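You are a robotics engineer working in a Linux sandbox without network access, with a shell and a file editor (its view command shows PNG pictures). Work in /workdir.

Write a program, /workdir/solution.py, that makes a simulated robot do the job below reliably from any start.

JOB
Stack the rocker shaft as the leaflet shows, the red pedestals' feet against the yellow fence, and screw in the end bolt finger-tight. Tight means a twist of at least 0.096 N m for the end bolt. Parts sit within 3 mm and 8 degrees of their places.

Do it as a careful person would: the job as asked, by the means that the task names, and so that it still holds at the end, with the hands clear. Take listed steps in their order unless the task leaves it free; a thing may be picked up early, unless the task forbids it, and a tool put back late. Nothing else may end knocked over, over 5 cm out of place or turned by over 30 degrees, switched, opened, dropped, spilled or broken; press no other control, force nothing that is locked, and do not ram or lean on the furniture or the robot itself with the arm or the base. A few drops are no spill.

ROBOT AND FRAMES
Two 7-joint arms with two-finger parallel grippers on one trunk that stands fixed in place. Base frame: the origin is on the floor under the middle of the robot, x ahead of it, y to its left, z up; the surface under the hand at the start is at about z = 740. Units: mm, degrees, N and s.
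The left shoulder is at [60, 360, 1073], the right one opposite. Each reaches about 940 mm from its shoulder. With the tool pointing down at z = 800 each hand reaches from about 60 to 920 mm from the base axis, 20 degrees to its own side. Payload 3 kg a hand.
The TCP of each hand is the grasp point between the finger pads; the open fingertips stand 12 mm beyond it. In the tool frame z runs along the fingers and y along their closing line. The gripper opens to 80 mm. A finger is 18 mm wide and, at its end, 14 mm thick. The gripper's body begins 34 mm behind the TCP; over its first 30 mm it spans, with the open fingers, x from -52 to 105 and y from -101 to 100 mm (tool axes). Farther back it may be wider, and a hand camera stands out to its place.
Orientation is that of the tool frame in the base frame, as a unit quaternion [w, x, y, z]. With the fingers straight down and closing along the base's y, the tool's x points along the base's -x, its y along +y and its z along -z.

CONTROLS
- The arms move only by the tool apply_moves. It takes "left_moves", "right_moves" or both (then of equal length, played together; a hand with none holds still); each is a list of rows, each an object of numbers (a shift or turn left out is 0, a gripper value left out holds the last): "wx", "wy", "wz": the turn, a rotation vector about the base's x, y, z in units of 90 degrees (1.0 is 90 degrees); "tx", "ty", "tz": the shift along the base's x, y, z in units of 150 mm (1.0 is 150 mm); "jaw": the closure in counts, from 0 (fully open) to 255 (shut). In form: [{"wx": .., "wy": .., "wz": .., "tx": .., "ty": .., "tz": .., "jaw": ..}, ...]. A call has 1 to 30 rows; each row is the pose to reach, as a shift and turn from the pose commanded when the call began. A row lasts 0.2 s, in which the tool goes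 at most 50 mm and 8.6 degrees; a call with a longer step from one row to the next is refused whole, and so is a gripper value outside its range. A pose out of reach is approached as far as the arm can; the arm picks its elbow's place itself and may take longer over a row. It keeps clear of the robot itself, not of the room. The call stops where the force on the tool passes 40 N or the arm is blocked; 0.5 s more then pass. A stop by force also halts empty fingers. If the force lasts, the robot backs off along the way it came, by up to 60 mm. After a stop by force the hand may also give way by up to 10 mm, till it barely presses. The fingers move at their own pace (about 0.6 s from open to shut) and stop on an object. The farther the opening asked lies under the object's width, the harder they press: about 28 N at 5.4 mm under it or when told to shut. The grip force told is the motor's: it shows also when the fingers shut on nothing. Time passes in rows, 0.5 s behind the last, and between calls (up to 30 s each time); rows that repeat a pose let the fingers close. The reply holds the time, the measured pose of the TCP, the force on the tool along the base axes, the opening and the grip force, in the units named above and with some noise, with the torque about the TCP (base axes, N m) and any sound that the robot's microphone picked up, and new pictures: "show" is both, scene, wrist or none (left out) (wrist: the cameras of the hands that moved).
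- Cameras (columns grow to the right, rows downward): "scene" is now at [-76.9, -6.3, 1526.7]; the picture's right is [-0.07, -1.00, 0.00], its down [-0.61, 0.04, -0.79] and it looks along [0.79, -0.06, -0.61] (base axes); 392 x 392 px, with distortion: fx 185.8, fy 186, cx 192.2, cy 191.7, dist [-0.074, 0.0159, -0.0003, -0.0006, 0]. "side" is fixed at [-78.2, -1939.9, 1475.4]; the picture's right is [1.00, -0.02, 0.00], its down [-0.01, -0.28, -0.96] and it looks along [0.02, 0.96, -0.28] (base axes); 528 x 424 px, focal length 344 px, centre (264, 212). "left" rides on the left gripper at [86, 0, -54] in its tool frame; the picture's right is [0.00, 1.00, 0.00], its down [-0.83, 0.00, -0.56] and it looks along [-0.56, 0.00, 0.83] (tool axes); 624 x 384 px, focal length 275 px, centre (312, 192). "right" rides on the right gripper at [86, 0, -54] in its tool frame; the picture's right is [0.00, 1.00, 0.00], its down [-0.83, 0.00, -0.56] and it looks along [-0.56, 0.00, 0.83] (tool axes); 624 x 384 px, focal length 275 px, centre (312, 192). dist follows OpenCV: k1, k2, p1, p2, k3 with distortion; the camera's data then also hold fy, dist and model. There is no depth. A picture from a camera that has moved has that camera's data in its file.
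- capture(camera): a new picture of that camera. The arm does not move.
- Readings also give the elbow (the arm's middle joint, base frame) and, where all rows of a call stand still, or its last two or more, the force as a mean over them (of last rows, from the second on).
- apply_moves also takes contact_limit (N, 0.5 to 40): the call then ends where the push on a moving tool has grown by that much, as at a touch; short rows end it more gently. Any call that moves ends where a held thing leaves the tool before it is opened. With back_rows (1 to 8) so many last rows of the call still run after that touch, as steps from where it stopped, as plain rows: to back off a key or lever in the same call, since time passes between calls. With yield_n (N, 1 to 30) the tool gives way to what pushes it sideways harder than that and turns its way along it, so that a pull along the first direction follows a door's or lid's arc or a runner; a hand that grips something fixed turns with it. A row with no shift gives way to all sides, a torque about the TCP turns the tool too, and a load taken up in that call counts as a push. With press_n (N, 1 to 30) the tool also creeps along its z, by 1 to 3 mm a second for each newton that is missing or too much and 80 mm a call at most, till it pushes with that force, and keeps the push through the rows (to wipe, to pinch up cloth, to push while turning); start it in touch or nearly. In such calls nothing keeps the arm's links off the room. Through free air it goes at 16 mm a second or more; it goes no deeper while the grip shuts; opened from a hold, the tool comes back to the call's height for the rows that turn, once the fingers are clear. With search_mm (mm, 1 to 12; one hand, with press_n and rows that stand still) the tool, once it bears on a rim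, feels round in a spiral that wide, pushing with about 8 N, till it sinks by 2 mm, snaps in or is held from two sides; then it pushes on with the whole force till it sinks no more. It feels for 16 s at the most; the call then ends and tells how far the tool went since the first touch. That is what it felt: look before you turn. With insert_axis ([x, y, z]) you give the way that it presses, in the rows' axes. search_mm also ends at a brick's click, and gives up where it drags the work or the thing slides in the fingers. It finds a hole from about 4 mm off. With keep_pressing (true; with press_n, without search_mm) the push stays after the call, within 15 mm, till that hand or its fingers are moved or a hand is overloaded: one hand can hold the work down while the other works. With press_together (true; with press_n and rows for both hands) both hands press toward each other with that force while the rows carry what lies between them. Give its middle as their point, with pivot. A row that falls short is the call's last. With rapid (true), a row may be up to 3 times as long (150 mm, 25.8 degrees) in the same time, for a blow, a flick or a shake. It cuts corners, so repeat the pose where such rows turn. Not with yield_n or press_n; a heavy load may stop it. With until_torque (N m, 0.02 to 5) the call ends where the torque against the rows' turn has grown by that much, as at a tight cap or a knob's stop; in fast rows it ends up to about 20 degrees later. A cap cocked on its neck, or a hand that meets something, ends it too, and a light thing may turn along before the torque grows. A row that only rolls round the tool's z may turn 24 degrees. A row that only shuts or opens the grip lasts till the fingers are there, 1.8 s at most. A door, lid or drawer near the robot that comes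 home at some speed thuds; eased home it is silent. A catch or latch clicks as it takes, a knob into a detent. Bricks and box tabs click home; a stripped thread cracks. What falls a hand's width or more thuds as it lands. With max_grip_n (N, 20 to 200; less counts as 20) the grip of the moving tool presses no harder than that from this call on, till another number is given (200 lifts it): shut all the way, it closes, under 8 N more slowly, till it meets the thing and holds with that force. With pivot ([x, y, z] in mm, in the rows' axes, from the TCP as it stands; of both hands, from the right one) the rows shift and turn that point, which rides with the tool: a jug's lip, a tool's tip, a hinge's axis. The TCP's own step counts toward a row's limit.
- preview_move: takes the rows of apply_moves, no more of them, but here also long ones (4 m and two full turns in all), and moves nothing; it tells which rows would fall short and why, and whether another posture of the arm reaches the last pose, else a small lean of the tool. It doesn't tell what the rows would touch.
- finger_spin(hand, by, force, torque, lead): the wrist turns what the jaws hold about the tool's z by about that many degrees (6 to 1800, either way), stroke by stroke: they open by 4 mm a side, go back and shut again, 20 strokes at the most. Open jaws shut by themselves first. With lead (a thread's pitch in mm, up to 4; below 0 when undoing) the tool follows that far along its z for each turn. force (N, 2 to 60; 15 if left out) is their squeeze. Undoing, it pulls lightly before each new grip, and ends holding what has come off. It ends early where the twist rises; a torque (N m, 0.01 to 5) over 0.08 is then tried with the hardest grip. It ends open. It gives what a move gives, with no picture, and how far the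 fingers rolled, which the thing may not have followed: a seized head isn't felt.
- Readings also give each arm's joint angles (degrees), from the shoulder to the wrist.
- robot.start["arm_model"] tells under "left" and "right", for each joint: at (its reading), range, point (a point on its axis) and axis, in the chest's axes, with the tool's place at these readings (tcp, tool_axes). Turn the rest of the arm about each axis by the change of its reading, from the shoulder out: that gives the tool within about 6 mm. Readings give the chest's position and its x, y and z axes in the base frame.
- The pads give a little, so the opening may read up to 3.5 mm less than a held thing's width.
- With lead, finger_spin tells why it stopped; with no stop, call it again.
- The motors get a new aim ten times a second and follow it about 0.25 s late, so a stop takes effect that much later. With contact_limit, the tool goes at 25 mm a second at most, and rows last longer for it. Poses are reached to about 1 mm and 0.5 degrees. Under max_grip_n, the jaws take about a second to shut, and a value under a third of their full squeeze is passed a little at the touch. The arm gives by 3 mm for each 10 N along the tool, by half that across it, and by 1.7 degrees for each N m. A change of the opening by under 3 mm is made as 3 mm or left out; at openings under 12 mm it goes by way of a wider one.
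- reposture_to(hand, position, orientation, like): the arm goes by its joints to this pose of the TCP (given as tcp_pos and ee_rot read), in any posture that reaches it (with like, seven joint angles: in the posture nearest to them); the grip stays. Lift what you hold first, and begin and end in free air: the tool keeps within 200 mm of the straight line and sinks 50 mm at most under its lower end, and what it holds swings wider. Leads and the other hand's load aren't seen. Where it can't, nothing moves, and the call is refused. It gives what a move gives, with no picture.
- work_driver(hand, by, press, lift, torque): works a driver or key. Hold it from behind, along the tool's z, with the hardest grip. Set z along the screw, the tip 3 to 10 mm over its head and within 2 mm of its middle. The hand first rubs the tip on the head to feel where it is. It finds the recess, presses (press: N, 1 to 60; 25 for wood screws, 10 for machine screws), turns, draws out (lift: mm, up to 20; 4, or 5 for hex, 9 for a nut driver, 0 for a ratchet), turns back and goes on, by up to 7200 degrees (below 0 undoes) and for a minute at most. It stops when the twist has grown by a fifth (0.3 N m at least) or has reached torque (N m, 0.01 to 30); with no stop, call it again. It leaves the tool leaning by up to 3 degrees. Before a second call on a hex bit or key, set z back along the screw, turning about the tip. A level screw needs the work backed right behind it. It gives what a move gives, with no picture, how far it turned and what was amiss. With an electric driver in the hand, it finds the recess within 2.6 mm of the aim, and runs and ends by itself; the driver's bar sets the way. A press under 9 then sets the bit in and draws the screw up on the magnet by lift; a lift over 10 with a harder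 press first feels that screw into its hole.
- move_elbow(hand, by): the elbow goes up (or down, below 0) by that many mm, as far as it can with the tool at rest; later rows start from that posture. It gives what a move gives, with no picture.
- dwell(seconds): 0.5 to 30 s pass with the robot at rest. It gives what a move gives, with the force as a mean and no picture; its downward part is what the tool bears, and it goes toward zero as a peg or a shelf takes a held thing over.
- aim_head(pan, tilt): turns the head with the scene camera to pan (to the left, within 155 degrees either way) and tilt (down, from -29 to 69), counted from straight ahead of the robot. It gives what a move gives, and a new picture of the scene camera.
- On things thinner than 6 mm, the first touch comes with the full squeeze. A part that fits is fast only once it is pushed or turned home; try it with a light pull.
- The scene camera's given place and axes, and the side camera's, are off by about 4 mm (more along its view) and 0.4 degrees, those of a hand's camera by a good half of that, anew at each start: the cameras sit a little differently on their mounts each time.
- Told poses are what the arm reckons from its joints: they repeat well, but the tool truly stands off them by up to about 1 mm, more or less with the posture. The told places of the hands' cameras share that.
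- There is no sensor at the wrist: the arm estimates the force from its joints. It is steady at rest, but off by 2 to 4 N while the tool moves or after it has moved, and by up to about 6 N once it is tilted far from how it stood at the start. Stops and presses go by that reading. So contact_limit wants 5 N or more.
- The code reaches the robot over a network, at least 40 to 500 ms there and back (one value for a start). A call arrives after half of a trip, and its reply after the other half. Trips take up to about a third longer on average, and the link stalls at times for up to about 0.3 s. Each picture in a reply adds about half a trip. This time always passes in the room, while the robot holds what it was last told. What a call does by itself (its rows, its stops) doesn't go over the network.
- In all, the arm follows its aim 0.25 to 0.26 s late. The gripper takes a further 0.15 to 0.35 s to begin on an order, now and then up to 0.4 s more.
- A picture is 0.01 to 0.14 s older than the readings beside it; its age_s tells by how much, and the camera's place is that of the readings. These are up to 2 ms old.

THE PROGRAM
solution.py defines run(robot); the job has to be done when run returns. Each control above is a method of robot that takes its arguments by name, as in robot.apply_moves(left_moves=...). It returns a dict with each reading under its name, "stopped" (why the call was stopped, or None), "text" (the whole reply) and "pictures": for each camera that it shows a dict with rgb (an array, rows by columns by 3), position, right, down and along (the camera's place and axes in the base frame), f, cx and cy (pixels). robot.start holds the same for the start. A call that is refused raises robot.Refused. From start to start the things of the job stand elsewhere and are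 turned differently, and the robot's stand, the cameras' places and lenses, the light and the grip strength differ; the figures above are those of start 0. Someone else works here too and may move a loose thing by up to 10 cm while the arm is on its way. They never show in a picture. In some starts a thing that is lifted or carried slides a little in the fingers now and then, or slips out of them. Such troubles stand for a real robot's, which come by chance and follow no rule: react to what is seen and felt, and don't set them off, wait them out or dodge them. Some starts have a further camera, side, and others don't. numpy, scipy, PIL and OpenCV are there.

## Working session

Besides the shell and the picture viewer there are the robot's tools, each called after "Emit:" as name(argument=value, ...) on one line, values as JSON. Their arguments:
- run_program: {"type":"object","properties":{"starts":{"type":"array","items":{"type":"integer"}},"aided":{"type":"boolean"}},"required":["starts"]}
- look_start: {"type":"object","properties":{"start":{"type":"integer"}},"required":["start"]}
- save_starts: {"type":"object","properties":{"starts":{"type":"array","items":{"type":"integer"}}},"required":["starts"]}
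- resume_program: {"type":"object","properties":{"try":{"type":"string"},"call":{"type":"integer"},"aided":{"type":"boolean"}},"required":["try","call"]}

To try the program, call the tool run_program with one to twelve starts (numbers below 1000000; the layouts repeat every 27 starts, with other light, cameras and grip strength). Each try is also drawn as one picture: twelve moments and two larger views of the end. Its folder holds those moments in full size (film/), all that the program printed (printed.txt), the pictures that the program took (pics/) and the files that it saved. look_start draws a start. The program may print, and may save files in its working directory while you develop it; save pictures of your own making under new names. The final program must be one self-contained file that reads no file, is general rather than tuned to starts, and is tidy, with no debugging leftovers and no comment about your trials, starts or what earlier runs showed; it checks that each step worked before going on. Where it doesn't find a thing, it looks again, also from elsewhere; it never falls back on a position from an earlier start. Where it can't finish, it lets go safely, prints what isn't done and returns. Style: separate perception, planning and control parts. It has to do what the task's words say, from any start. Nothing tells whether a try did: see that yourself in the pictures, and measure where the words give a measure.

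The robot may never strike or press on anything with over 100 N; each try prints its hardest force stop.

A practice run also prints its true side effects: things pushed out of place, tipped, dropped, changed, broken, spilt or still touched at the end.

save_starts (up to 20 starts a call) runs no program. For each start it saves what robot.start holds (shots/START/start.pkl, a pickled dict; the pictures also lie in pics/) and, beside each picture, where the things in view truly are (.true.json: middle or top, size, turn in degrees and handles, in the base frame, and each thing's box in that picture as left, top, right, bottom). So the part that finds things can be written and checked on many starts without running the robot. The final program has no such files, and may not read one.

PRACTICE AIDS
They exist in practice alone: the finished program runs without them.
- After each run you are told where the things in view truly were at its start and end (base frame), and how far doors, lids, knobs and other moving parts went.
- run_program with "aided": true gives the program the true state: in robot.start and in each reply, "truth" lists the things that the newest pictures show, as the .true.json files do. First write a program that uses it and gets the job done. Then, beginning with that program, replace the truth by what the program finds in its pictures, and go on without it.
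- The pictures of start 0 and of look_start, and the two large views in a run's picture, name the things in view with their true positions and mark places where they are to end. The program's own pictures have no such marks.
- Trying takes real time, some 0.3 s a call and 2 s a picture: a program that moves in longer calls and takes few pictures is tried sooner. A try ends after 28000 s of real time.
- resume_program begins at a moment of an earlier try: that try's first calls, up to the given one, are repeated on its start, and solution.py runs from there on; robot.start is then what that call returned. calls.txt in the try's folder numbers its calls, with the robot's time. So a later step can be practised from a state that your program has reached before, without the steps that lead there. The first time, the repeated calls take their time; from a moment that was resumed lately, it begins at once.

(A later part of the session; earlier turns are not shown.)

```bash
cd /workdir && cat src/c_view.py src/d_fit.py
```

```text
# ======================================================================================================
# Perception: pictures and the fitting of edges
# ======================================================================================================

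CAMERA_TILT = 34.2
CAMERA_PLACE = np.array([85.3, 0.0, -53.8])
CAMERA_AXES = rot_y(-CAMERA_TILT) @ rot_z(90)

# Corners of a finger in the tool frame, y counted outward from the face of its pad.
FINGER_CORNERS = np.array([[8.39, 9.35, 10.61], [8.5, 9.41, -4.97], [8.8, 8.04, -5.01], [-8.5, 7.86, -5.1],
                           [-8.78, 0.13, -4.64], [6.98, -0.18, 11.52], [8.44, 14.38, 10.54],
                           [8.38, 14.48, -2.82], [9.98, 25.52, -21.84]])
FINGER_EDGES = ((0, 1), (2, 3), (3, 4), (5, 0), (7, 6), (8, 7))
# Boxes that hold one finger, as (x, y, z) ranges in the same measure.
FINGER_BOXES = (((-9, 9), (0, 14.5), (-5, 12)), ((-10, 10), (7.5, 21), (-14, -3)), ((-11, 11), (7.5, 26.5), (-34, -14)))


def ramp(value, low, high):
    return np.clip((value - low) / (high - low), 0, 1)


class View:
    """A picture of a hand camera, with the place of its hand and the colour classes of its pixels."""

    def __init__(self, reply, hand, mount_error):
        picture = reply["pictures"][hand]
        told = np.stack([picture["right"], picture["down"], picture["along"]], 1)
        self.axes = Rotation.from_matrix(told @ CAMERA_AXES.T).as_matrix()
        self.tcp = np.array(reply[hand + "_tcp_pos"], float)
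        self.opening = reply[hand + "_grip_width"]
        self.focal = picture["f"]
        self.centre = np.array([picture["cx"], picture["cy"]]) - 0.5
        self.mount_error = mount_error
        self.rgb = np.asarray(picture["rgb"], np.float32)
        self.size = np.array(self.rgb.shape[1::-1])
        red, green, blue = np.log(cv2.GaussianBlur(self.rgb, (0, 0), 0.8) + 6).transpose(2, 0, 1)
        purple, warm = (red + blue) / 2 - green, (red - blue) / 2
        table = (purple < -0.08) & (np.abs(warm + 0.04) < 0.2)
        table |= not table.any()
        self.purple, self.warm = purple - np.median(purple[table]), warm - np.median(warm[table])
        self.light = green - np.median(green[table])

    def colour(self, name):
        """How far each pixel, from 0 to 1, has this colour; measured against the green of the table."""
        purple, warm = self.purple, self.warm
        if name == "red":
            return ramp(purple, 0.18, 0.32)
        if name == "blue":
            return ramp(warm, -0.12, -0.3)
        if name == "yellow":
            return ramp(warm, 0.16, 0.32) * ramp(purple, 0.1, 0.03)
        if name == "brass":
            return ramp(warm, 0.14, 0.28) * ramp(purple, 0.26, 0.18)
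        if name == "copper":
            return ramp(warm, 0.25, 0.4) * ramp(purple, 0.15, 0.23)
        if name == "wood":
            return ramp(warm, 0.16, 0.28) * ramp(purple, 0.0, 0.06) * ramp(purple, 0.35, 0.25)
        if name == "grey":
            return ramp(purple, 0.04, 0.1) * ramp(np.abs(warm - 0.04), 0.26, 0.16)
        return np.maximum(ramp(purple, 0.04, 0.1), ramp(np.abs(warm), 0.14, 0.28))

    @cached_property
    def clear(self):
        """The pixels that no finger covers."""
        return self.finger_mask() == 0

    @cached_property
    def contrast(self):
        """Channels in which a step tells an edge: lightness, and with more weight the hue."""
        return np.dstack([self.light, 2.5 * self.purple, 1.5 * self.warm]).astype(np.float32)

    @cached_property
    def grain(self):
        """For each pixel the direction across its edge, as cosine and sine of twice the angle; 0 if it is plain."""
        smooth = cv2.GaussianBlur(self.contrast, (0, 0), 0.7)
        across, down = (cv2.Sobel(smooth, -1, *order) / 8 for order in ((1, 0), (0, 1)))
        parts = (across * across - down * down).sum(2), (2 * across * down).sum(2)
        strength = np.hypot(*parts)
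        return [part * self.clear / (strength + 0.04 * np.sqrt(strength) + 0.001) for part in parts]

    @property
    def eye(self):
        return self.tcp + self.axes @ (CAMERA_PLACE + CAMERA_AXES @ self.mount_error[:3])

    def project_tool(self, points, error=None):
        error = self.mount_error if error is None else error
        axes = CAMERA_AXES @ Rotation.from_rotvec(error[3:], degrees=True).as_matrix()
        local = (points - CAMERA_PLACE - CAMERA_AXES @ error[:3]) @ axes
        return self.centre + self.focal * local[..., :2] / np.maximum(local[..., 2:], 1)

    def project(self, points):
        return self.project_tool((points - self.tcp) @ self.axes)

    def blank(self):
        return np.zeros(self.rgb.shape[:2], np.uint8)

    def fill(self, mask, pixels, value=1):
        hull = cv2.convexHull(np.round(np.clip(pixels, -3000, 3000) * 8).astype(np.int32))
        cv2.fillConvexPoly(mask, hull, value, shift=3)

    def finger_mask(self, grow=1.0):
        mask = self.blank()
        for side, box in product((-1, 1), FINGER_BOXES):
            corners = grid(*(np.array(box) + [-grow, grow])) + [0, self.opening / 2, 0]
            self.fill(mask, self.project_tool(corners * [1, side, 1]))
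        return mask

    def lookup(self, image, pixels):
        """The image's values at these pixels; zero outside it."""
        cols, rows = np.moveaxis(np.round(pixels).astype(int), -1, 0)
        inside = (cols >= 0) & (cols < self.size[0]) & (rows >= 0) & (rows < self.size[1])
        return image[rows * inside, cols * inside] * inside


def normals_of(pixels, ahead):
    tangent = ahead - pixels
    tangent /= np.linalg.norm(tangent, axis=-1, keepdims=True) + 1e-9
    return np.stack([-tangent[..., 1], tangent[..., 0]], -1)


def find_edges(image, pixels, normals, reach):
    """The offset along each normal of the strongest step near it, and the height of that step.

    In an image of one channel only steps that rise along the normal count."""
    offsets = span(reach + 1, 0.25)
    sideways = normals[:, ::-1] * [1, -1]
    spots = pixels[:, None] + offsets[:, None] * normals[:, None]
    profile = np.mean([cv2.remap(image, (spots + k * sideways[:, None]).astype(np.float32), None, cv2.INTER_CUBIC,
                                 borderMode=cv2.BORDER_REPLICATE) for k in (-1, 0, 1)], 0)
    steps = profile[:, 8:] - profile[:, :-8]
    steps = np.linalg.norm(steps, axis=2) if steps.ndim == 3 else steps
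    offsets = offsets[4:-4]
    best = np.argmax(steps * (1 - 0.4 * (offsets / reach) ** 2), 1)
    rows = np.arange(len(pixels))
    for _ in range(3):
        best = np.clip(best, 1, len(offsets) - 2)
        best += np.argmax([steps[rows, best + k] for k in (-1, 0, 1)], 0) - 1
    peak = (best > 0) & (best < len(offsets) - 1)
    best = np.clip(best, 1, len(offsets) - 2)
    before, top, after = (steps[rows, best + k] for k in (-1, 0, 1))
    fine = np.clip(0.5 * (before - after) / np.minimum(before - 2 * top + after, -1e-6), -1, 1)
    return offsets[best] + 0.25 * fine, top * peak


def fit_edges(images, model, guess, spread, reaches, least_step, noise=0.3, usable=None):
    """Fit the parameters of `model`, which gives for each image its edge pixels and pixels just ahead of them.

    `spread` tells how far each parameter may stray from the guess.  Returns the parameters and the
    share of the edge points that were found where the model has them."""
    guess = np.array(guess, float)
    params = guess
    for reach in reaches:
        found = []
        for k, (image, (pixels, ahead)) in enumerate(zip(images, model(params))):
            normals = normals_of(pixels, ahead)
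            offset, height = find_edges(image, pixels, normals, reach)
            seen = np.all((pixels > 2) & (pixels < np.array(image.shape[1::-1]) - 3), 1)
            if usable is not None:
                seen &= usable(k, pixels)
            found.append((pixels + offset[:, None] * normals, normals, seen & (height > least_step), seen))

        def misses(x):
            return np.concatenate([((pixels - spots) * normals).sum(1)[good]
                                   for (pixels, _), (spots, normals, good, _) in zip(model(x), found)])

        def residuals(x):
            miss = misses(x) / (noise * max(1, reach / 2))
            return np.r_[np.sign(miss) * np.sqrt(2 * np.log1p(miss * miss / 2)), (x - guess) / spread]

        params = least_squares(residuals, params, x_scale=spread, diff_step=None, max_nfev=12).x
    return params, np.sum(np.abs(misses(params)) < 0.8) / max(1, sum(seen.sum() for *_, seen in found))


def finger_edges(opening):
    """Points on the edges of both fingers and points just ahead, the brighter side to their right."""
    shares = np.linspace(0.15, 0.85, 8)[:, None]
    points, ahead = [], []
    for side, (a, b) in product((-1, 1), FINGER_EDGES):
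        a, b = ((FINGER_CORNERS[k] + [0, opening / 2, 0]) * [1, side, 1] for k in (a, b))
        points.append(a + shares * (b - a))
        ahead.append(points[-1] - side * 0.01 * (b - a))
    return np.vstack(points), np.vstack(ahead)


def calibrate_mount(views):
    """How a camera truly sits on its hand (shift and turn in its own axes), from where it sees the fingers."""
    images = [np.ascontiguousarray(view.rgb[..., 1]) for view in views]
    edges = [finger_edges(view.opening) for view in views]

    def model(error):
        return [tuple(view.project_tool(p, error) for p in pair) for view, pair in zip(views, edges)]

    slopes = [[cv2.Sobel(cv2.GaussianBlur(image, (0, 0), 1.5), -1, *order) for order in ((1, 0), (0, 1))]
              for image in images]
    shifts = grid(span(24, 1), span(24, 1))
    trials = []
    for depth in span(14, 1):
        score = 0
        for view, (across, down), (pixels, ahead) in zip(views, slopes, model(np.array([0, 0, depth, 0, 0, 0]))):
            normals, spots = normals_of(pixels, ahead), pixels + shifts[:, None]
            rise = view.lookup(across, spots) * normals[:, 0] + view.lookup(down, spots) * normals[:, 1]
            score = score + np.tanh(rise / 80).sum(1)
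        trials.append((score.max(), *(-shifts[score.argmax()] * (90 - depth) / views[0].focal), depth, 0, 0, 0))
    return fit_edges(images, model, max(trials)[1:], np.array([3, 3, 6, 0.1, 0.1, 0.1]), (3, 3, 1.5, 1.5), 8, 0.15)


# ======================================================================================================
# Perception: the exact pose of one thing
# ======================================================================================================


def hidden(kind, points, eye):
    """Which points the thing itself covers, all in the thing's frame."""
    rays = (eye - points) / np.linalg.norm(eye - points, axis=1, keepdims=True)
    spots = points[:, None] + np.array([0.3, 1.5, 3, 5, 8, 12, 17])[:, None] * rays[:, None]
    covered = np.zeros(spots.shape[:2], bool)
    for hull, (_, bottom, top) in zip(kind.hulls, kind.slabs):
        inside = (spots[..., :2] @ hull[:, :2].T + hull[:, 2]).max(-1) < -0.3
        covered |= inside & (spots[..., 2] > bottom - 0.01) & (spots[..., 2] < top + 0.01)
    above = points[:, 2:] > kind.slabs[0][2] - 0.01
    return (covered & ~above).any(1)


def visible_edges(thing, eye):
    """Points on the edges that a camera at `eye` sees of the thing, and their tangents, in the thing's frame."""
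    eye = (eye - thing.place) @ thing.axes
    kind, pieces = thing.kind, []
    for (points, tangents), (outline, bottom, top) in zip(kind.rims, kind.slabs):
        facing = np.cross(eye - points, tangents)[:, 2] > 0
        for z, open_to_eye in ((top, eye[2] > top), (bottom, eye[2] < bottom)):
            shown = facing | open_to_eye
            pieces.append((points[shown] + (z - top) * UP, tangents[shown]))
        sides = np.roll(outline, -1, 0) - outline
        facing = (eye[0] - outline[:, 0]) * sides[:, 1] > (eye[1] - outline[:, 1]) * sides[:, 0]
        for corner in outline[facing != np.roll(facing, 1)]:
            if (top - bottom) * np.linalg.norm(eye[:2] - corner) > 3 * abs(eye[2]):
                heights = np.arange(bottom + 1.5, top - 1, max(2.5, (top - bottom) / 30))
                pieces.append((np.r_[corner, 0] + heights[:, None] * UP, np.tile(UP, (len(heights), 1))))
    if kind.bore:
        pieces.append(along_outline(circle(kind.bore), kind.slabs[0][2], 2.5))
    for start, end, radius in kind.rods:
        start, axis = np.array(start, float), np.subtract(end, start)
        across = np.cross(axis, eye - start)
        shares = np.linspace(0.15, 0.85, max(3, int(np.linalg.norm(axis) / 2)))[:, None]
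        for side in (-radius, radius):
            pieces.append((start + shares * axis + side * across / np.linalg.norm(across),
                           np.tile(axis / np.linalg.norm(axis), (len(shares), 1))))
    points, tangents = joined(*pieces)
    shown = ~hidden(kind, points, eye)
    return points[shown], tangents[shown]


def match_thing(views, guess, shifts, yaws=(0,), tilts=(0,)):
    """Of these changes to the guessed pose, the one whose edges lie best on those of the pictures."""
    best = (-np.inf, guess)
    for yaw, tilt in product(yaws, tilts):
        thing, score = replace(guess, yaw=guess.yaw + yaw, tilt=guess.tilt + tilt), 0
        for view in views:
            points, tangents = visible_edges(thing, view.eye)
            normals = normals_of(*(view.project(thing.world(p)) for p in (points, points + 0.1 * tangents)))
            pixels = view.project(thing.world(points) + shifts[:, None])
            doubled = np.c_[normals[:, 0] ** 2 - normals[:, 1] ** 2, 2 * normals[:, 0] * normals[:, 1]]
            score = score + sum(view.lookup(image, pixels) * share for image, share in zip(view.grain, doubled.T)).mean(1)
        if score.max() > best[0]:
            best = (score.max(), replace(thing, place=thing.place + shifts[score.argmax()]))
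    return best[1], best[0] / len(views)


def fit_thing(views, guess, spread):
    """Fine pose of a thing; `spread` tells how far x, y, z, yaw and tilt may stray.  Also the share of edges found."""
    edges = [visible_edges(guess, view.eye) for view in views]

    def posed(change):
        return replace(guess, place=guess.place + change[:3], yaw=guess.yaw + change[3], tilt=guess.tilt + change[4])

    def model(change):
        thing = posed(change)
        return [(view.project(thing.world(points)), view.project(thing.world(points + 0.1 * tangents)))
                for view, (points, tangents) in zip(views, edges)]

    change, share = fit_edges([view.contrast for view in views], model, np.zeros(5), np.array(spread, float),
                              (3, 1.5, 1.5), 0.08, usable=lambda k, pixels: views[k].lookup(views[k].clear, pixels))
    return posed(change), share
```

```bash
cd /workdir && cat src/e_find.py
```

```text
# ======================================================================================================
# Perception: finding the stand and the things on the table
# ======================================================================================================

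MAP_CORNER, MAP_SHAPE, MAP_CELL = np.array([315.0, -660.0]), (470, 880), 1.5


def find_stand(views):
    """The stand to within a few mm, by its yellow fence and its grey plate; None if the views don't show it."""
    fence = grid([32, 37], span(18, 9), np.arange(45, FENCE_TOP, 20))
    inner, outer = (along_outline(PLATE * scale, PLATE_TOP, 16)[0] for scale in (0.92, 1.08))
    colours = [(view.colour("yellow"), view.colour("grey")) for view in views]

    def scores(places, yaw):
        def seen(view, image, points):
            return view.lookup(image, view.project(places[:, None] + points @ rot_z(yaw).T)).mean(1)
        return np.mean([seen(view, yellow, fence) + seen(view, grey, inner) - seen(view, grey, outer)
                        for view, (yellow, grey) in zip(views, colours)], 0)

    places = grid(np.arange(450, 920, 5), span(350, 5), [TABLE])
    places = places[scores(places, 0).argmax()] + grid(span(24, 2), span(24, 2), [0])
    yaws = span(30, 3)
    table = np.array([scores(places, yaw) for yaw in yaws])
    turn, place = np.unravel_index(table.argmax(), table.shape)
    return Thing(STAND, places[place], yaws[turn]) if table.max() > 0.4 else None


def find_shaft_end(views, stand):
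    """The middle of the shaft's end face, from close views; None if they don't show it."""
    guess = Thing(SHAFT_END, stand.place + SHAFT_TOP * UP)
    guess, score = match_thing(views, guess, grid(span(8, 0.5), span(8, 0.5), span(3, 1)))
    return fit_thing(views, guess, (3, 3, 3, 0.01, 0.01))[0].place if score > 0.4 else None


def map_cells(places):
    return (np.asarray(places)[..., :2] - MAP_CORNER) / MAP_CELL


def paint(mask, outline, value=1):
    cv2.fillPoly(mask, [np.round(outline[:, ::-1] * 8).astype(np.int32)], value, shift=3)


def footprint(kind):
    """Outlines that together cover what a thing hides of the table."""
    boxes = [rectangle(min(a[0], b[0]), max(a[0], b[0]), a[1] - r, a[1] + r) for a, b, r in kind.rods if a[2] == b[2]]
    return [outline for outline, _, _ in kind.slabs] + boxes


def grown(mask, reach):
    return cv2.distanceTransform((mask == 0).astype(np.uint8), cv2.DIST_L2, 5) * MAP_CELL <= reach


class TableMap:
    """Several views laid onto level planes, in which they agree only on what truly is at that height."""

    def __init__(self, views, stand, stacked):
        self.views, self.stand = views, stand
        self.blind = [view.finger_mask(2) for view in views]
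        tall = (prism(FENCE * 1.08, 0, FENCE_TOP + 3), prism(circle(SHAFT_RADIUS + 2), 0, SHAFT_TOP + 3),
                prism(rectangle(-16, 30, -40, 30), COLLAR_TOP, COLLAR_TOP + stacked) * bool(stacked))
        for (view, blind), corners in product(zip(views, self.blind), tall):
            view.fill(blind, view.project(stand.world(corners)))

    def layers(self, image_of, z):
        """For each view its image as it lies on the plane at height z; nan where the view shows nothing."""
        layers = []
        for view, blind in zip(self.views, self.blind):
            places = np.c_[view.eye[:2] + rectangle(-30, 30, -30, 30), np.full(4, z)]
            warp = cv2.getPerspectiveTransform(map_cells(places)[:, ::-1].astype(np.float32), view.project(places).astype(np.float32))
            image = np.where(blind, np.nan, image_of(view)).astype(np.float32)
            layers.append(cv2.warpPerspective(image, warp, MAP_SHAPE[::-1], borderValue=np.nan,
                                              flags=cv2.INTER_LINEAR | cv2.WARP_INVERSE_MAP))
        return np.sort(layers, 0)

    def agreed(self, image_of, z, share):
        """The value that this share of the views, of those that see the place, stays under."""
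        layers = self.layers(image_of, z)
        rank = np.maximum(np.isfinite(layers).sum(0, keepdims=True) - 1, 0) * share
        low, high = (np.take_along_axis(layers, step(rank).astype(int), 0)[0] for step in (np.floor, np.ceil))
        return np.nan_to_num((low + high) / 2)

    def colour(self, name, z):
        solid = self.agreed(lambda view: view.colour("any"), z, 0.1)
        return solid if name == "any" else np.minimum(solid, self.agreed(lambda view: view.colour(name), z, 0.7))

    def best_views(self, place, count=4):
        """The nearest views that have a clear sight of this place."""
        spots = place + grid(span(20, 10), span(20, 10), [10])

        def cost(pair):
            view, blind = pair
            return np.linalg.norm(view.eye - place) + 1000 * np.mean(~view.lookup(blind == 0, view.project(spots)))
        pairs = sorted(zip(self.views, self.blind), key=cost)
        return [view for view, _ in pairs[:count] if cost((view, _)) < cost(pairs[0]) + 300]

    def sample(self, image_of, points):
        """For each view that sees most of these points, the median of its image there."""
        values = []
        for view, blind in zip(self.views, self.blind):
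            pixels = view.project(points)
            seen = view.lookup(blind == 0, pixels)
            if seen.mean() > 0.6:
                values.append(np.median(view.lookup(image_of(view), pixels)[seen]))
        return np.array(values or [0.0])


def template(kind, yaw):
    """Weights that sum up a colour map over the thing, less the same over a band round it."""
    reach = int((max(np.linalg.norm(outline, axis=1).max() for outline in footprint(kind)) + 9) / MAP_CELL)
    body, bore = (np.zeros((2 * reach + 1,) * 2, np.uint8) for _ in range(2))
    for outline in footprint(kind):
        paint(body, outline @ rot_z(yaw)[:2, :2].T / MAP_CELL + reach)
    if kind.bore:
        paint(bore, circle(kind.bore - 1) / MAP_CELL + reach)
    inside = ~grown(1 - body, 1.6) & (bore == 0) | (body > 0) & (bore == 0) & kind.round
    band = grown(body, 7) & ~grown(body, 1.6)
    return (inside / inside.sum() - band / band.sum()).astype(np.float32)


def search(image, kind, z, least):
    """The places in a colour map where a thing of this kind may lie, best first."""
    yaws = [0] if kind.round or kind is BOLT else np.arange(0, 180, 2) if kind is RACK else np.arange(0, 360, 6)
    templates = [template(kind, yaw) for yaw in yaws]
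    reach, found = len(templates[0]), []
    _, _, boxes, _ = cv2.connectedComponentsWithStats(grown(image > 0.4, 5).astype(np.uint8))
    for left, top, width, height, area in boxes[1:]:
        if area < 0.5 * np.sum(templates[0] > 0):
            continue
        corner = np.maximum([top - reach // 2, left - reach // 2], 0)
        patch = image[corner[0]:top + height + reach // 2, corner[1]:left + width + reach // 2]
        scores = np.array([cv2.filter2D(patch, -1, weights, borderType=cv2.BORDER_CONSTANT) for weights in templates])
        best = scores.max(0)
        for row, column in np.argwhere((best == cv2.dilate(best, np.ones((9, 9)))) & (best > least)):
            place = np.r_[MAP_CORNER + MAP_CELL * (corner + [row, column]), z]
            found.append((best[row, column], Thing(kind, place, wrap(yaws[scores[:, row, column].argmax()]))))
    return [thing for _, thing in sorted(found, key=lambda pair: -pair[0])]


def covered_by(thing):
    mask = np.zeros(MAP_SHAPE, np.uint8)
    for outline in footprint(thing.kind) if thing.upright else [None]:
        corners = map_cells(thing.world(thing.kind.corners if outline is None else prism(outline, 0, 0)))
        paint(mask, corners[ConvexHull(corners).vertices])
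    return mask > 0


def find_surroundings(table_map):
    """The part of the map that is not table top, and points along the feet of the leaflets."""
    solid = (table_map.colour("any", TABLE) > 0.5) & ~grown(covered_by(table_map.stand), 25)
    unseen = np.isnan(table_map.layers(lambda view: view.light, TABLE)[0]) & ~grown(covered_by(table_map.stand), 25)
    large = cv2.morphologyEx(cv2.medianBlur((solid | unseen).astype(np.uint8), 5), cv2.MORPH_OPEN, np.ones((61, 61)),
                             borderType=cv2.BORDER_REPLICATE)
    first = int(map_cells(table_map.stand.place)[0])
    behind = (large * solid)[first:]
    feet = [(first + behind[:, column].argmax(), column) for column in range(0, MAP_SHAPE[1], 3)
            if behind[:, column].any() and not behind[:40, column].any()]
    return large > 0, MAP_CORNER + MAP_CELL * np.reshape(feet, (-1, 2))


def confirm(views, rough):
    """The pose that the edges in these views give to a roughly placed thing, and how well they agree."""
    kind = rough.kind
    turns = span(3, 1.5) if kind is RACK else span(12, 6) if not rough.upright else \
        [0] if kind.round else span(24, 12) if kind is BOLT else span(12, 6)
    thing, _ = match_thing(views, rough, grid(span(9, 1.5), span(9, 1.5), [0]), turns)
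    return match_thing(views, thing, grid(span(1, 0.5), span(1, 0.5), [0]), np.array(turns) / 4)


def any_pose(views, kind, spot):
    """The best of all the poses in which a thing may lie on about this spot."""
    shifts = grid(span(14, 2), span(14, 2), [0])
    trials = [match_thing(views[:2], resting(kind, spot, yaw, *fall), shifts) for fall in ((0, 0), *kind.falls)
              for yaw in range(-180, 180, 360 if kind.round and not fall[0] else 15)]
    trials.sort(key=lambda trial: -trial[1])
    return max((confirm(views, thing) for thing, _ in trials[:4]), key=lambda trial: trial[1])


class Finder:
    """Explains the table map thing by thing."""

    def __init__(self, table_map, surroundings):
        self.map = table_map
        border = grown(surroundings, 40)
        border[int(map_cells(table_map.stand.place)[0] + 60 / MAP_CELL):] = False
        self.floors = {TABLE: ~(border | grown(surroundings, 6) | grown(covered_by(table_map.stand), 1.5))}
        self.things = []

    def keep_best(self, trials, count, least):
        kept = []
        for thing, score in sorted(trials, key=lambda trial: -trial[1]):
            if len(kept) < count and score > least and self.floors[thing.floor][covered_by(thing)].mean() > 0.55:
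                thing.score = score
                kept.append(thing)
                for free in self.floors.values():
                    free &= ~grown(covered_by(thing), 2)
        self.things += kept
        return kept

    def collect(self, kind, count, height):
        """Keep up to `count` things of this kind; they show best at this height above what they lie on."""
        if count <= 0:
            return []
        images = {floor: self.map.colour(kind.colour if floor == TABLE else kind.colour.replace("any", "grey"), floor + height)
                  for floor in self.floors}

        def roughs(shape, least, most):
            return [(rough, self.map.best_views(rough.place)) for floor, image in images.items()
                    for rough in search(image * self.floors[floor], shape, floor, least)[:most]]

        trials = [confirm(views, rough) for rough, views in roughs(kind, 0.25 if kind.round else 0.4, 3 * count + 3)]
        kept = self.keep_best(trials, count, kind.sure)
        if len(kept) < count:
            trials = [any_pose(views, kind, rough.place) for rough, views in roughs(SPRING, 0.15, count - len(kept) + 1)]
            kept += self.keep_best(trials, count - len(kept), 0.2)
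        return kept

    def top(self, channel, thing, radius):
        """What each view shows in this channel on a circle round the bore."""
        points = thing.middle + np.c_[circle(radius), np.full(24, thing.kind.height / 2)]
        return self.map.sample(lambda view: getattr(view, channel), points)

    def collect_from_pegs(self, rack):
        self.floors[TABLE + RACK_TOP] = grown(covered_by(rack), 14)
        for place in rack.world(PEGS):
            views, shifts = self.map.best_views(place), grid(span(3, 0.5), span(3, 0.5), [0])
            peg = Thing(RING, place)
            duller = np.median(self.top("warm", peg, 20)) - np.median(self.top("warm", peg, 10)) > 0.06
            thing, score = match_thing(views, Thing(WASHER if duller else RING, place), shifts)
            thing.score = score
            if score > thing.kind.sure:
                self.things.append(thing)
                self.floors[TABLE + RACK_TOP] &= ~grown(covered_by(thing), 6)

    def tell_rockers_apart(self, rockers, blacks, silvers):
        """Glare can make a black rocker look pale, so each counts as dark as its darkest view."""
        shades = [self.top("light", rocker, 9.8).min() for rocker in rockers]
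        for rank, index in enumerate(np.argsort(shades)):
            black = rank < blacks if len(rockers) == blacks + silvers else shades[index] < -0.32
            rockers[index].kind = BLACK_ROCKER if black else SILVER_ROCKER


def find_things(table_map, surroundings, wanted):
    """The rack, and of each kind as many parts as the list `wanted` holds, if the map shows so many."""
    finder = Finder(table_map, surroundings)
    finder.collect(PEDESTAL, wanted.count(PEDESTAL), 18)
    for rack in finder.collect(RACK, 1, 12):
        finder.collect_from_pegs(rack)
    finder.collect(SPRING, wanted.count(SPRING), 15)
    blacks, silvers = wanted.count(BLACK_ROCKER), wanted.count(SILVER_ROCKER)
    finder.tell_rockers_apart(finder.collect(BLACK_ROCKER, blacks + silvers, 12), blacks, silvers)
    for kind, height in ((BANJO, 9), (RING, 4), (BOLT, 14), (WASHER, 4)):
        finder.collect(kind, wanted.count(kind) - sum(thing.kind is kind for thing in finder.things), height)
    return finder.things
```

```bash
cd /workdir && cat src/f_reach.py src/h_arm.py
```

```text
# ======================================================================================================
# Planning: what an arm reaches and what it would touch
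# ======================================================================================================

SIDE = {"left": 1, "right": -1}
# Boxes in the tool frame that hold the gripper's body, its plug, its camera with the bracket, and the flange.
BODY_BOXES = np.array([((-22, 22), (-103, 103), (-110, -34)), ((-52, -22), (-17, 17), (-80, -38)),
                       ((78, 110), (-15, 15), (-80, -43)), ((22, 85), (-8, 8), (-112, -68)),
                       ((-46, 46), (-92, 92), (-160, -108))], float)
FINGER_GAP, BODY_GAP, ARM_GAP = 1.2, 4.0, 8.0  # the least that each keeps from anything


class ArmModel:
    """The kinematics of one arm.  Like the robot, it follows a path with the least change of its joints."""

    def __init__(self, start, hand):
        model, chest = start["arm_model"][hand], np.array(start["chest axes"], float).T
        origin = np.array(start["chest position"], float)
        self.zero, self.limits = np.array(model["at"]), np.array(model["range"]) + [4, -4]
        self.limits[3, 0] = 40  # the elbow stays bent
        self.points, self.tcp = (np.array(model[name]) @ chest.T + origin for name in ("point", "tcp"))
        self.lines = np.array(model["axis"]) @ chest.T
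        self.lines /= np.linalg.norm(self.lines, axis=1, keepdims=True)
        self.axes = Rotation.from_matrix(chest @ np.array(model["tool_axes"]).T).as_matrix()
        self.inward = -SIDE[hand] * np.sign(self.lines[5, 1])
        self.forward = np.sign(self.lines[4] @ (self.points[5] - self.points[3]))

    def frames(self, joints):
        turns = Rotation.from_rotvec(self.lines * (joints - self.zero)[:, None], degrees=True).as_matrix()
        turn, shift, points, lines = np.eye(3), np.zeros(3), [], []
        for point, line, own in zip(self.points, self.lines, turns):
            points.append(turn @ point + shift)
            lines.append(turn @ line)
            turn = turn @ own
            shift = points[-1] - turn @ point
        return turn @ self.tcp + shift, turn @ self.axes, np.array(points), np.array(lines)

    def follow(self, joints, pose):
        """The joints with which it arrives at a nearby pose, and spheres that hold the arm there; None if it can't."""
        goal = tool_axes(*pose[3:])
        for _ in range(12):
            tcp, axes, points, lines = self.frames(joints)
            turn = goal @ axes.T
            miss = np.r_[(pose[:3] - tcp) / 300, (turn - turn.T)[[2, 0, 1], [1, 2, 0]] / 2]
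            if np.abs(miss).max() < 0.004:
                return joints, self.spheres(tcp, axes, points, lines)
            slopes = np.vstack([np.cross(lines, tcp - points).T / 300, lines.T])
            change = slopes.T @ np.linalg.solve(slopes @ slopes.T + 0.001 * np.eye(6), miss)
            joints = np.clip(joints + np.degrees(change) / max(1, np.abs(change).max() / 0.4), *self.limits.T)
        return None

    def spheres(self, tcp, axes, points, lines):
        wrist, back, inward, up = points[5], -self.forward * lines[4], self.inward * lines[5], -axes[:, 2]
        centres = [wrist + a * back + b * inward for a, b in ((0, 0), (0, 45), (0, 78), (70, 85), (140, 70), (210, 15), (280, 0))]
        centres += [tcp + height * up for height in (165, 205, 245)]
        return np.array(centres), np.array([55, 56, 52, 42, 44, 62, 60, 46, 46, 48])


def hand_boxes(opening):
    fingers = np.array(FINGER_BOXES, float)
    fingers[:, 1] += opening / 2
    mirrored = fingers.copy()
    mirrored[:, 1] = -fingers[:, 1, ::-1]
    return np.vstack([fingers, mirrored, BODY_BOXES]), np.r_[[FINGER_GAP] * 6, [BODY_GAP] * len(BODY_BOXES)]


def hand_depth(pitch):
    """How far the open hand, with its gaps, reaches below the TCP: the fingers, and all of it."""
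    boxes, gaps = hand_boxes(80)
    depths = (boxes * -tool_axes(0, pitch)[2][:, None]).max(2).sum(1) + gaps
    return depths[:6].max(), depths.max()


class Obstacles:
    """All that stands on the table, as points."""

    def __init__(self, scene, without=None):
        rise = np.arange(0, LEAFLET_HEIGHT + 1, 11)
        face = np.c_[scene.leaflets[::2], np.full(len(scene.leaflets[::2]), TABLE)][:, None] + rise[:, None] * [LEAFLET_LEAN, 0, 1]
        clouds = [scene.stand.world(STAND_BULK.cloud), *(face.reshape(-1, 3) + [depth, 0, 0] for depth in (0, 30, 60))]
        clouds += [thing.world((RACK_BULK if thing.kind is RACK else thing.kind).cloud)
                   for thing in scene.things + scene.stack if thing is not without]
        self.points = np.vstack(clouds)
        self.tree = cKDTree(self.points)

    def hand_room(self, pose, opening):
        """How much more than its gaps the hand has to spare, up to 30 mm; below 0 it is too close to something."""
        below = pose[2] - hand_depth(pose[4])[1] - TABLE
        if below < -0.01:
            return below
        axes = tool_axes(*pose[3:])
        near = (self.points[self.tree.query_ball_point(pose[:3] - 75 * axes[:, 2], 165)] - pose[:3]) @ axes
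        room = 30.0
        for box, gap in zip(*hand_boxes(opening)):
            outside = np.maximum(np.maximum(box[:, 0] - near, near - box[:, 1]), 0)
            room = min(room, np.sqrt((outside * outside).sum(1).min(initial=1e4)) - gap)
        return room

    def arm_room(self, centres, radii):
        return min((self.tree.query(centres)[0] - radii).min(), (centres[:, 2] - radii).min() - TABLE) - ARM_GAP

    def trace(self, model, joints, stops, opening=None, load=None):
        """The joints at the end of a way through these poses, or None if the arm can't go it without touching.

        Without an opening the hand itself is not checked; `load` holds points of a carried thing in the tool frame."""
        for start, end in zip(stops, stops[1:]):
            for pose in between(start, end, 35, 15):
                reached = model.follow(joints, pose)
                if reached is None or self.arm_room(*reached[1]) < 0:
                    return None
                if opening is not None and self.hand_room(pose, opening) < 0:
                    return None
                if load is not None and self.tree.query(load @ tool_axes(*pose[3:]).T + pose[:3])[0].min() < 6:
                    return None
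                joints = reached[0]
        return joints

# ======================================================================================================
# Control: one arm
# ======================================================================================================

FREE_STEP, CARRY_STEP, TURN_STEP = 45.0, 30.0, 8.0  # per row of a call


class Arm:
    """Moves one hand through poses and keeps track of its readings."""

    def __init__(self, robot, hand):
        self.robot, self.hand = robot, hand
        self.reply = robot.start
        self.mount_error = np.zeros(6)
        self.pose = np.zeros(5)
        self.take_measured_pose()

    def reading(self, name):
        return np.array(self.reply[f"{self.hand}_{name}"], float)

    @property
    def opening(self):
        return float(self.reading("grip_width"))

    @property
    def joints(self):
        return self.reading("joint angles")

    def measured(self):
        axes = Rotation.from_quat(np.roll(self.reading("ee_rot"), -1)).as_matrix()
        yaw = self.pose[3] + wrap(np.degrees(np.arctan2(-axes[0, 1], axes[1, 1])) - self.pose[3])
        return np.r_[self.reading("tcp_pos"), yaw, np.degrees(np.arctan2(-axes[2, 0], -axes[2, 2]))], axes

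    def take_measured_pose(self):
        self.pose, self.axes = self.measured()

    def play(self, poses, opening=None, look=False, **options):
        """Run one row for each pose.  Tells whether the hand got to the end."""
        for first in range(0, len(poses), 30):
            chunk, rows = poses[first:first + 30], []
            for pose in chunk:
                turn = Rotation.from_matrix(tool_axes(*pose[3:]) @ self.axes.T).as_rotvec(degrees=True)
                values = np.r_[(pose[:3] - self.pose[:3]) / 150, turn / 90]
                rows.append(dict(zip(("tx", "ty", "tz", "wx", "wy", "wz"), map(float, values))))
                if opening is not None:
                    rows[-1]["jaw"] = float(np.clip(255 * (1 - opening / 80), 0, 255))
            show = "wrist" if look and first + 30 >= len(poses) else "none"
            self.reply = self.robot.apply_moves(**{self.hand + "_moves": rows}, show=show, **options)
            began = self.pose
            self.pose, self.axes = chunk[-1].copy(), tool_axes(*chunk[-1][3:])
            miss = self.measured()[0] - self.pose
            if self.reply["stopped"] or np.linalg.norm(miss[:3]) > 7 or np.abs(miss[3:]).max() > 4:
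                place = self.reading("tcp_pos")
                self.pose = min([began, *chunk], key=lambda pose: np.linalg.norm(pose[:3] - place))
                self.take_measured_pose()
                return False
        return True

    def move(self, *stops, step=FREE_STEP, turn=TURN_STEP, about=(0, 0, 0), rest=0, **options):
        poses = [self.pose]
        for stop in stops:
            poses += between(poses[-1], stop, step, turn, about)
        return self.play(poses[1:] + poses[-1:] * rest, **options)

    def settle(self, pose, **options):
        """In free air, take out what is left between the measured pose and this one."""
        self.take_measured_pose()
        return self.move(pose, rest=1, **options)

    def set_opening(self, opening):
        self.play([self.pose], opening)
        return self.opening

    def view(self):
        """The picture of the last reply, or else a new one."""
        if self.hand not in (self.reply.get("pictures") or {}):
            self.play([self.pose], look=True)
        return View(self.reply, self.hand, self.mount_error)
```

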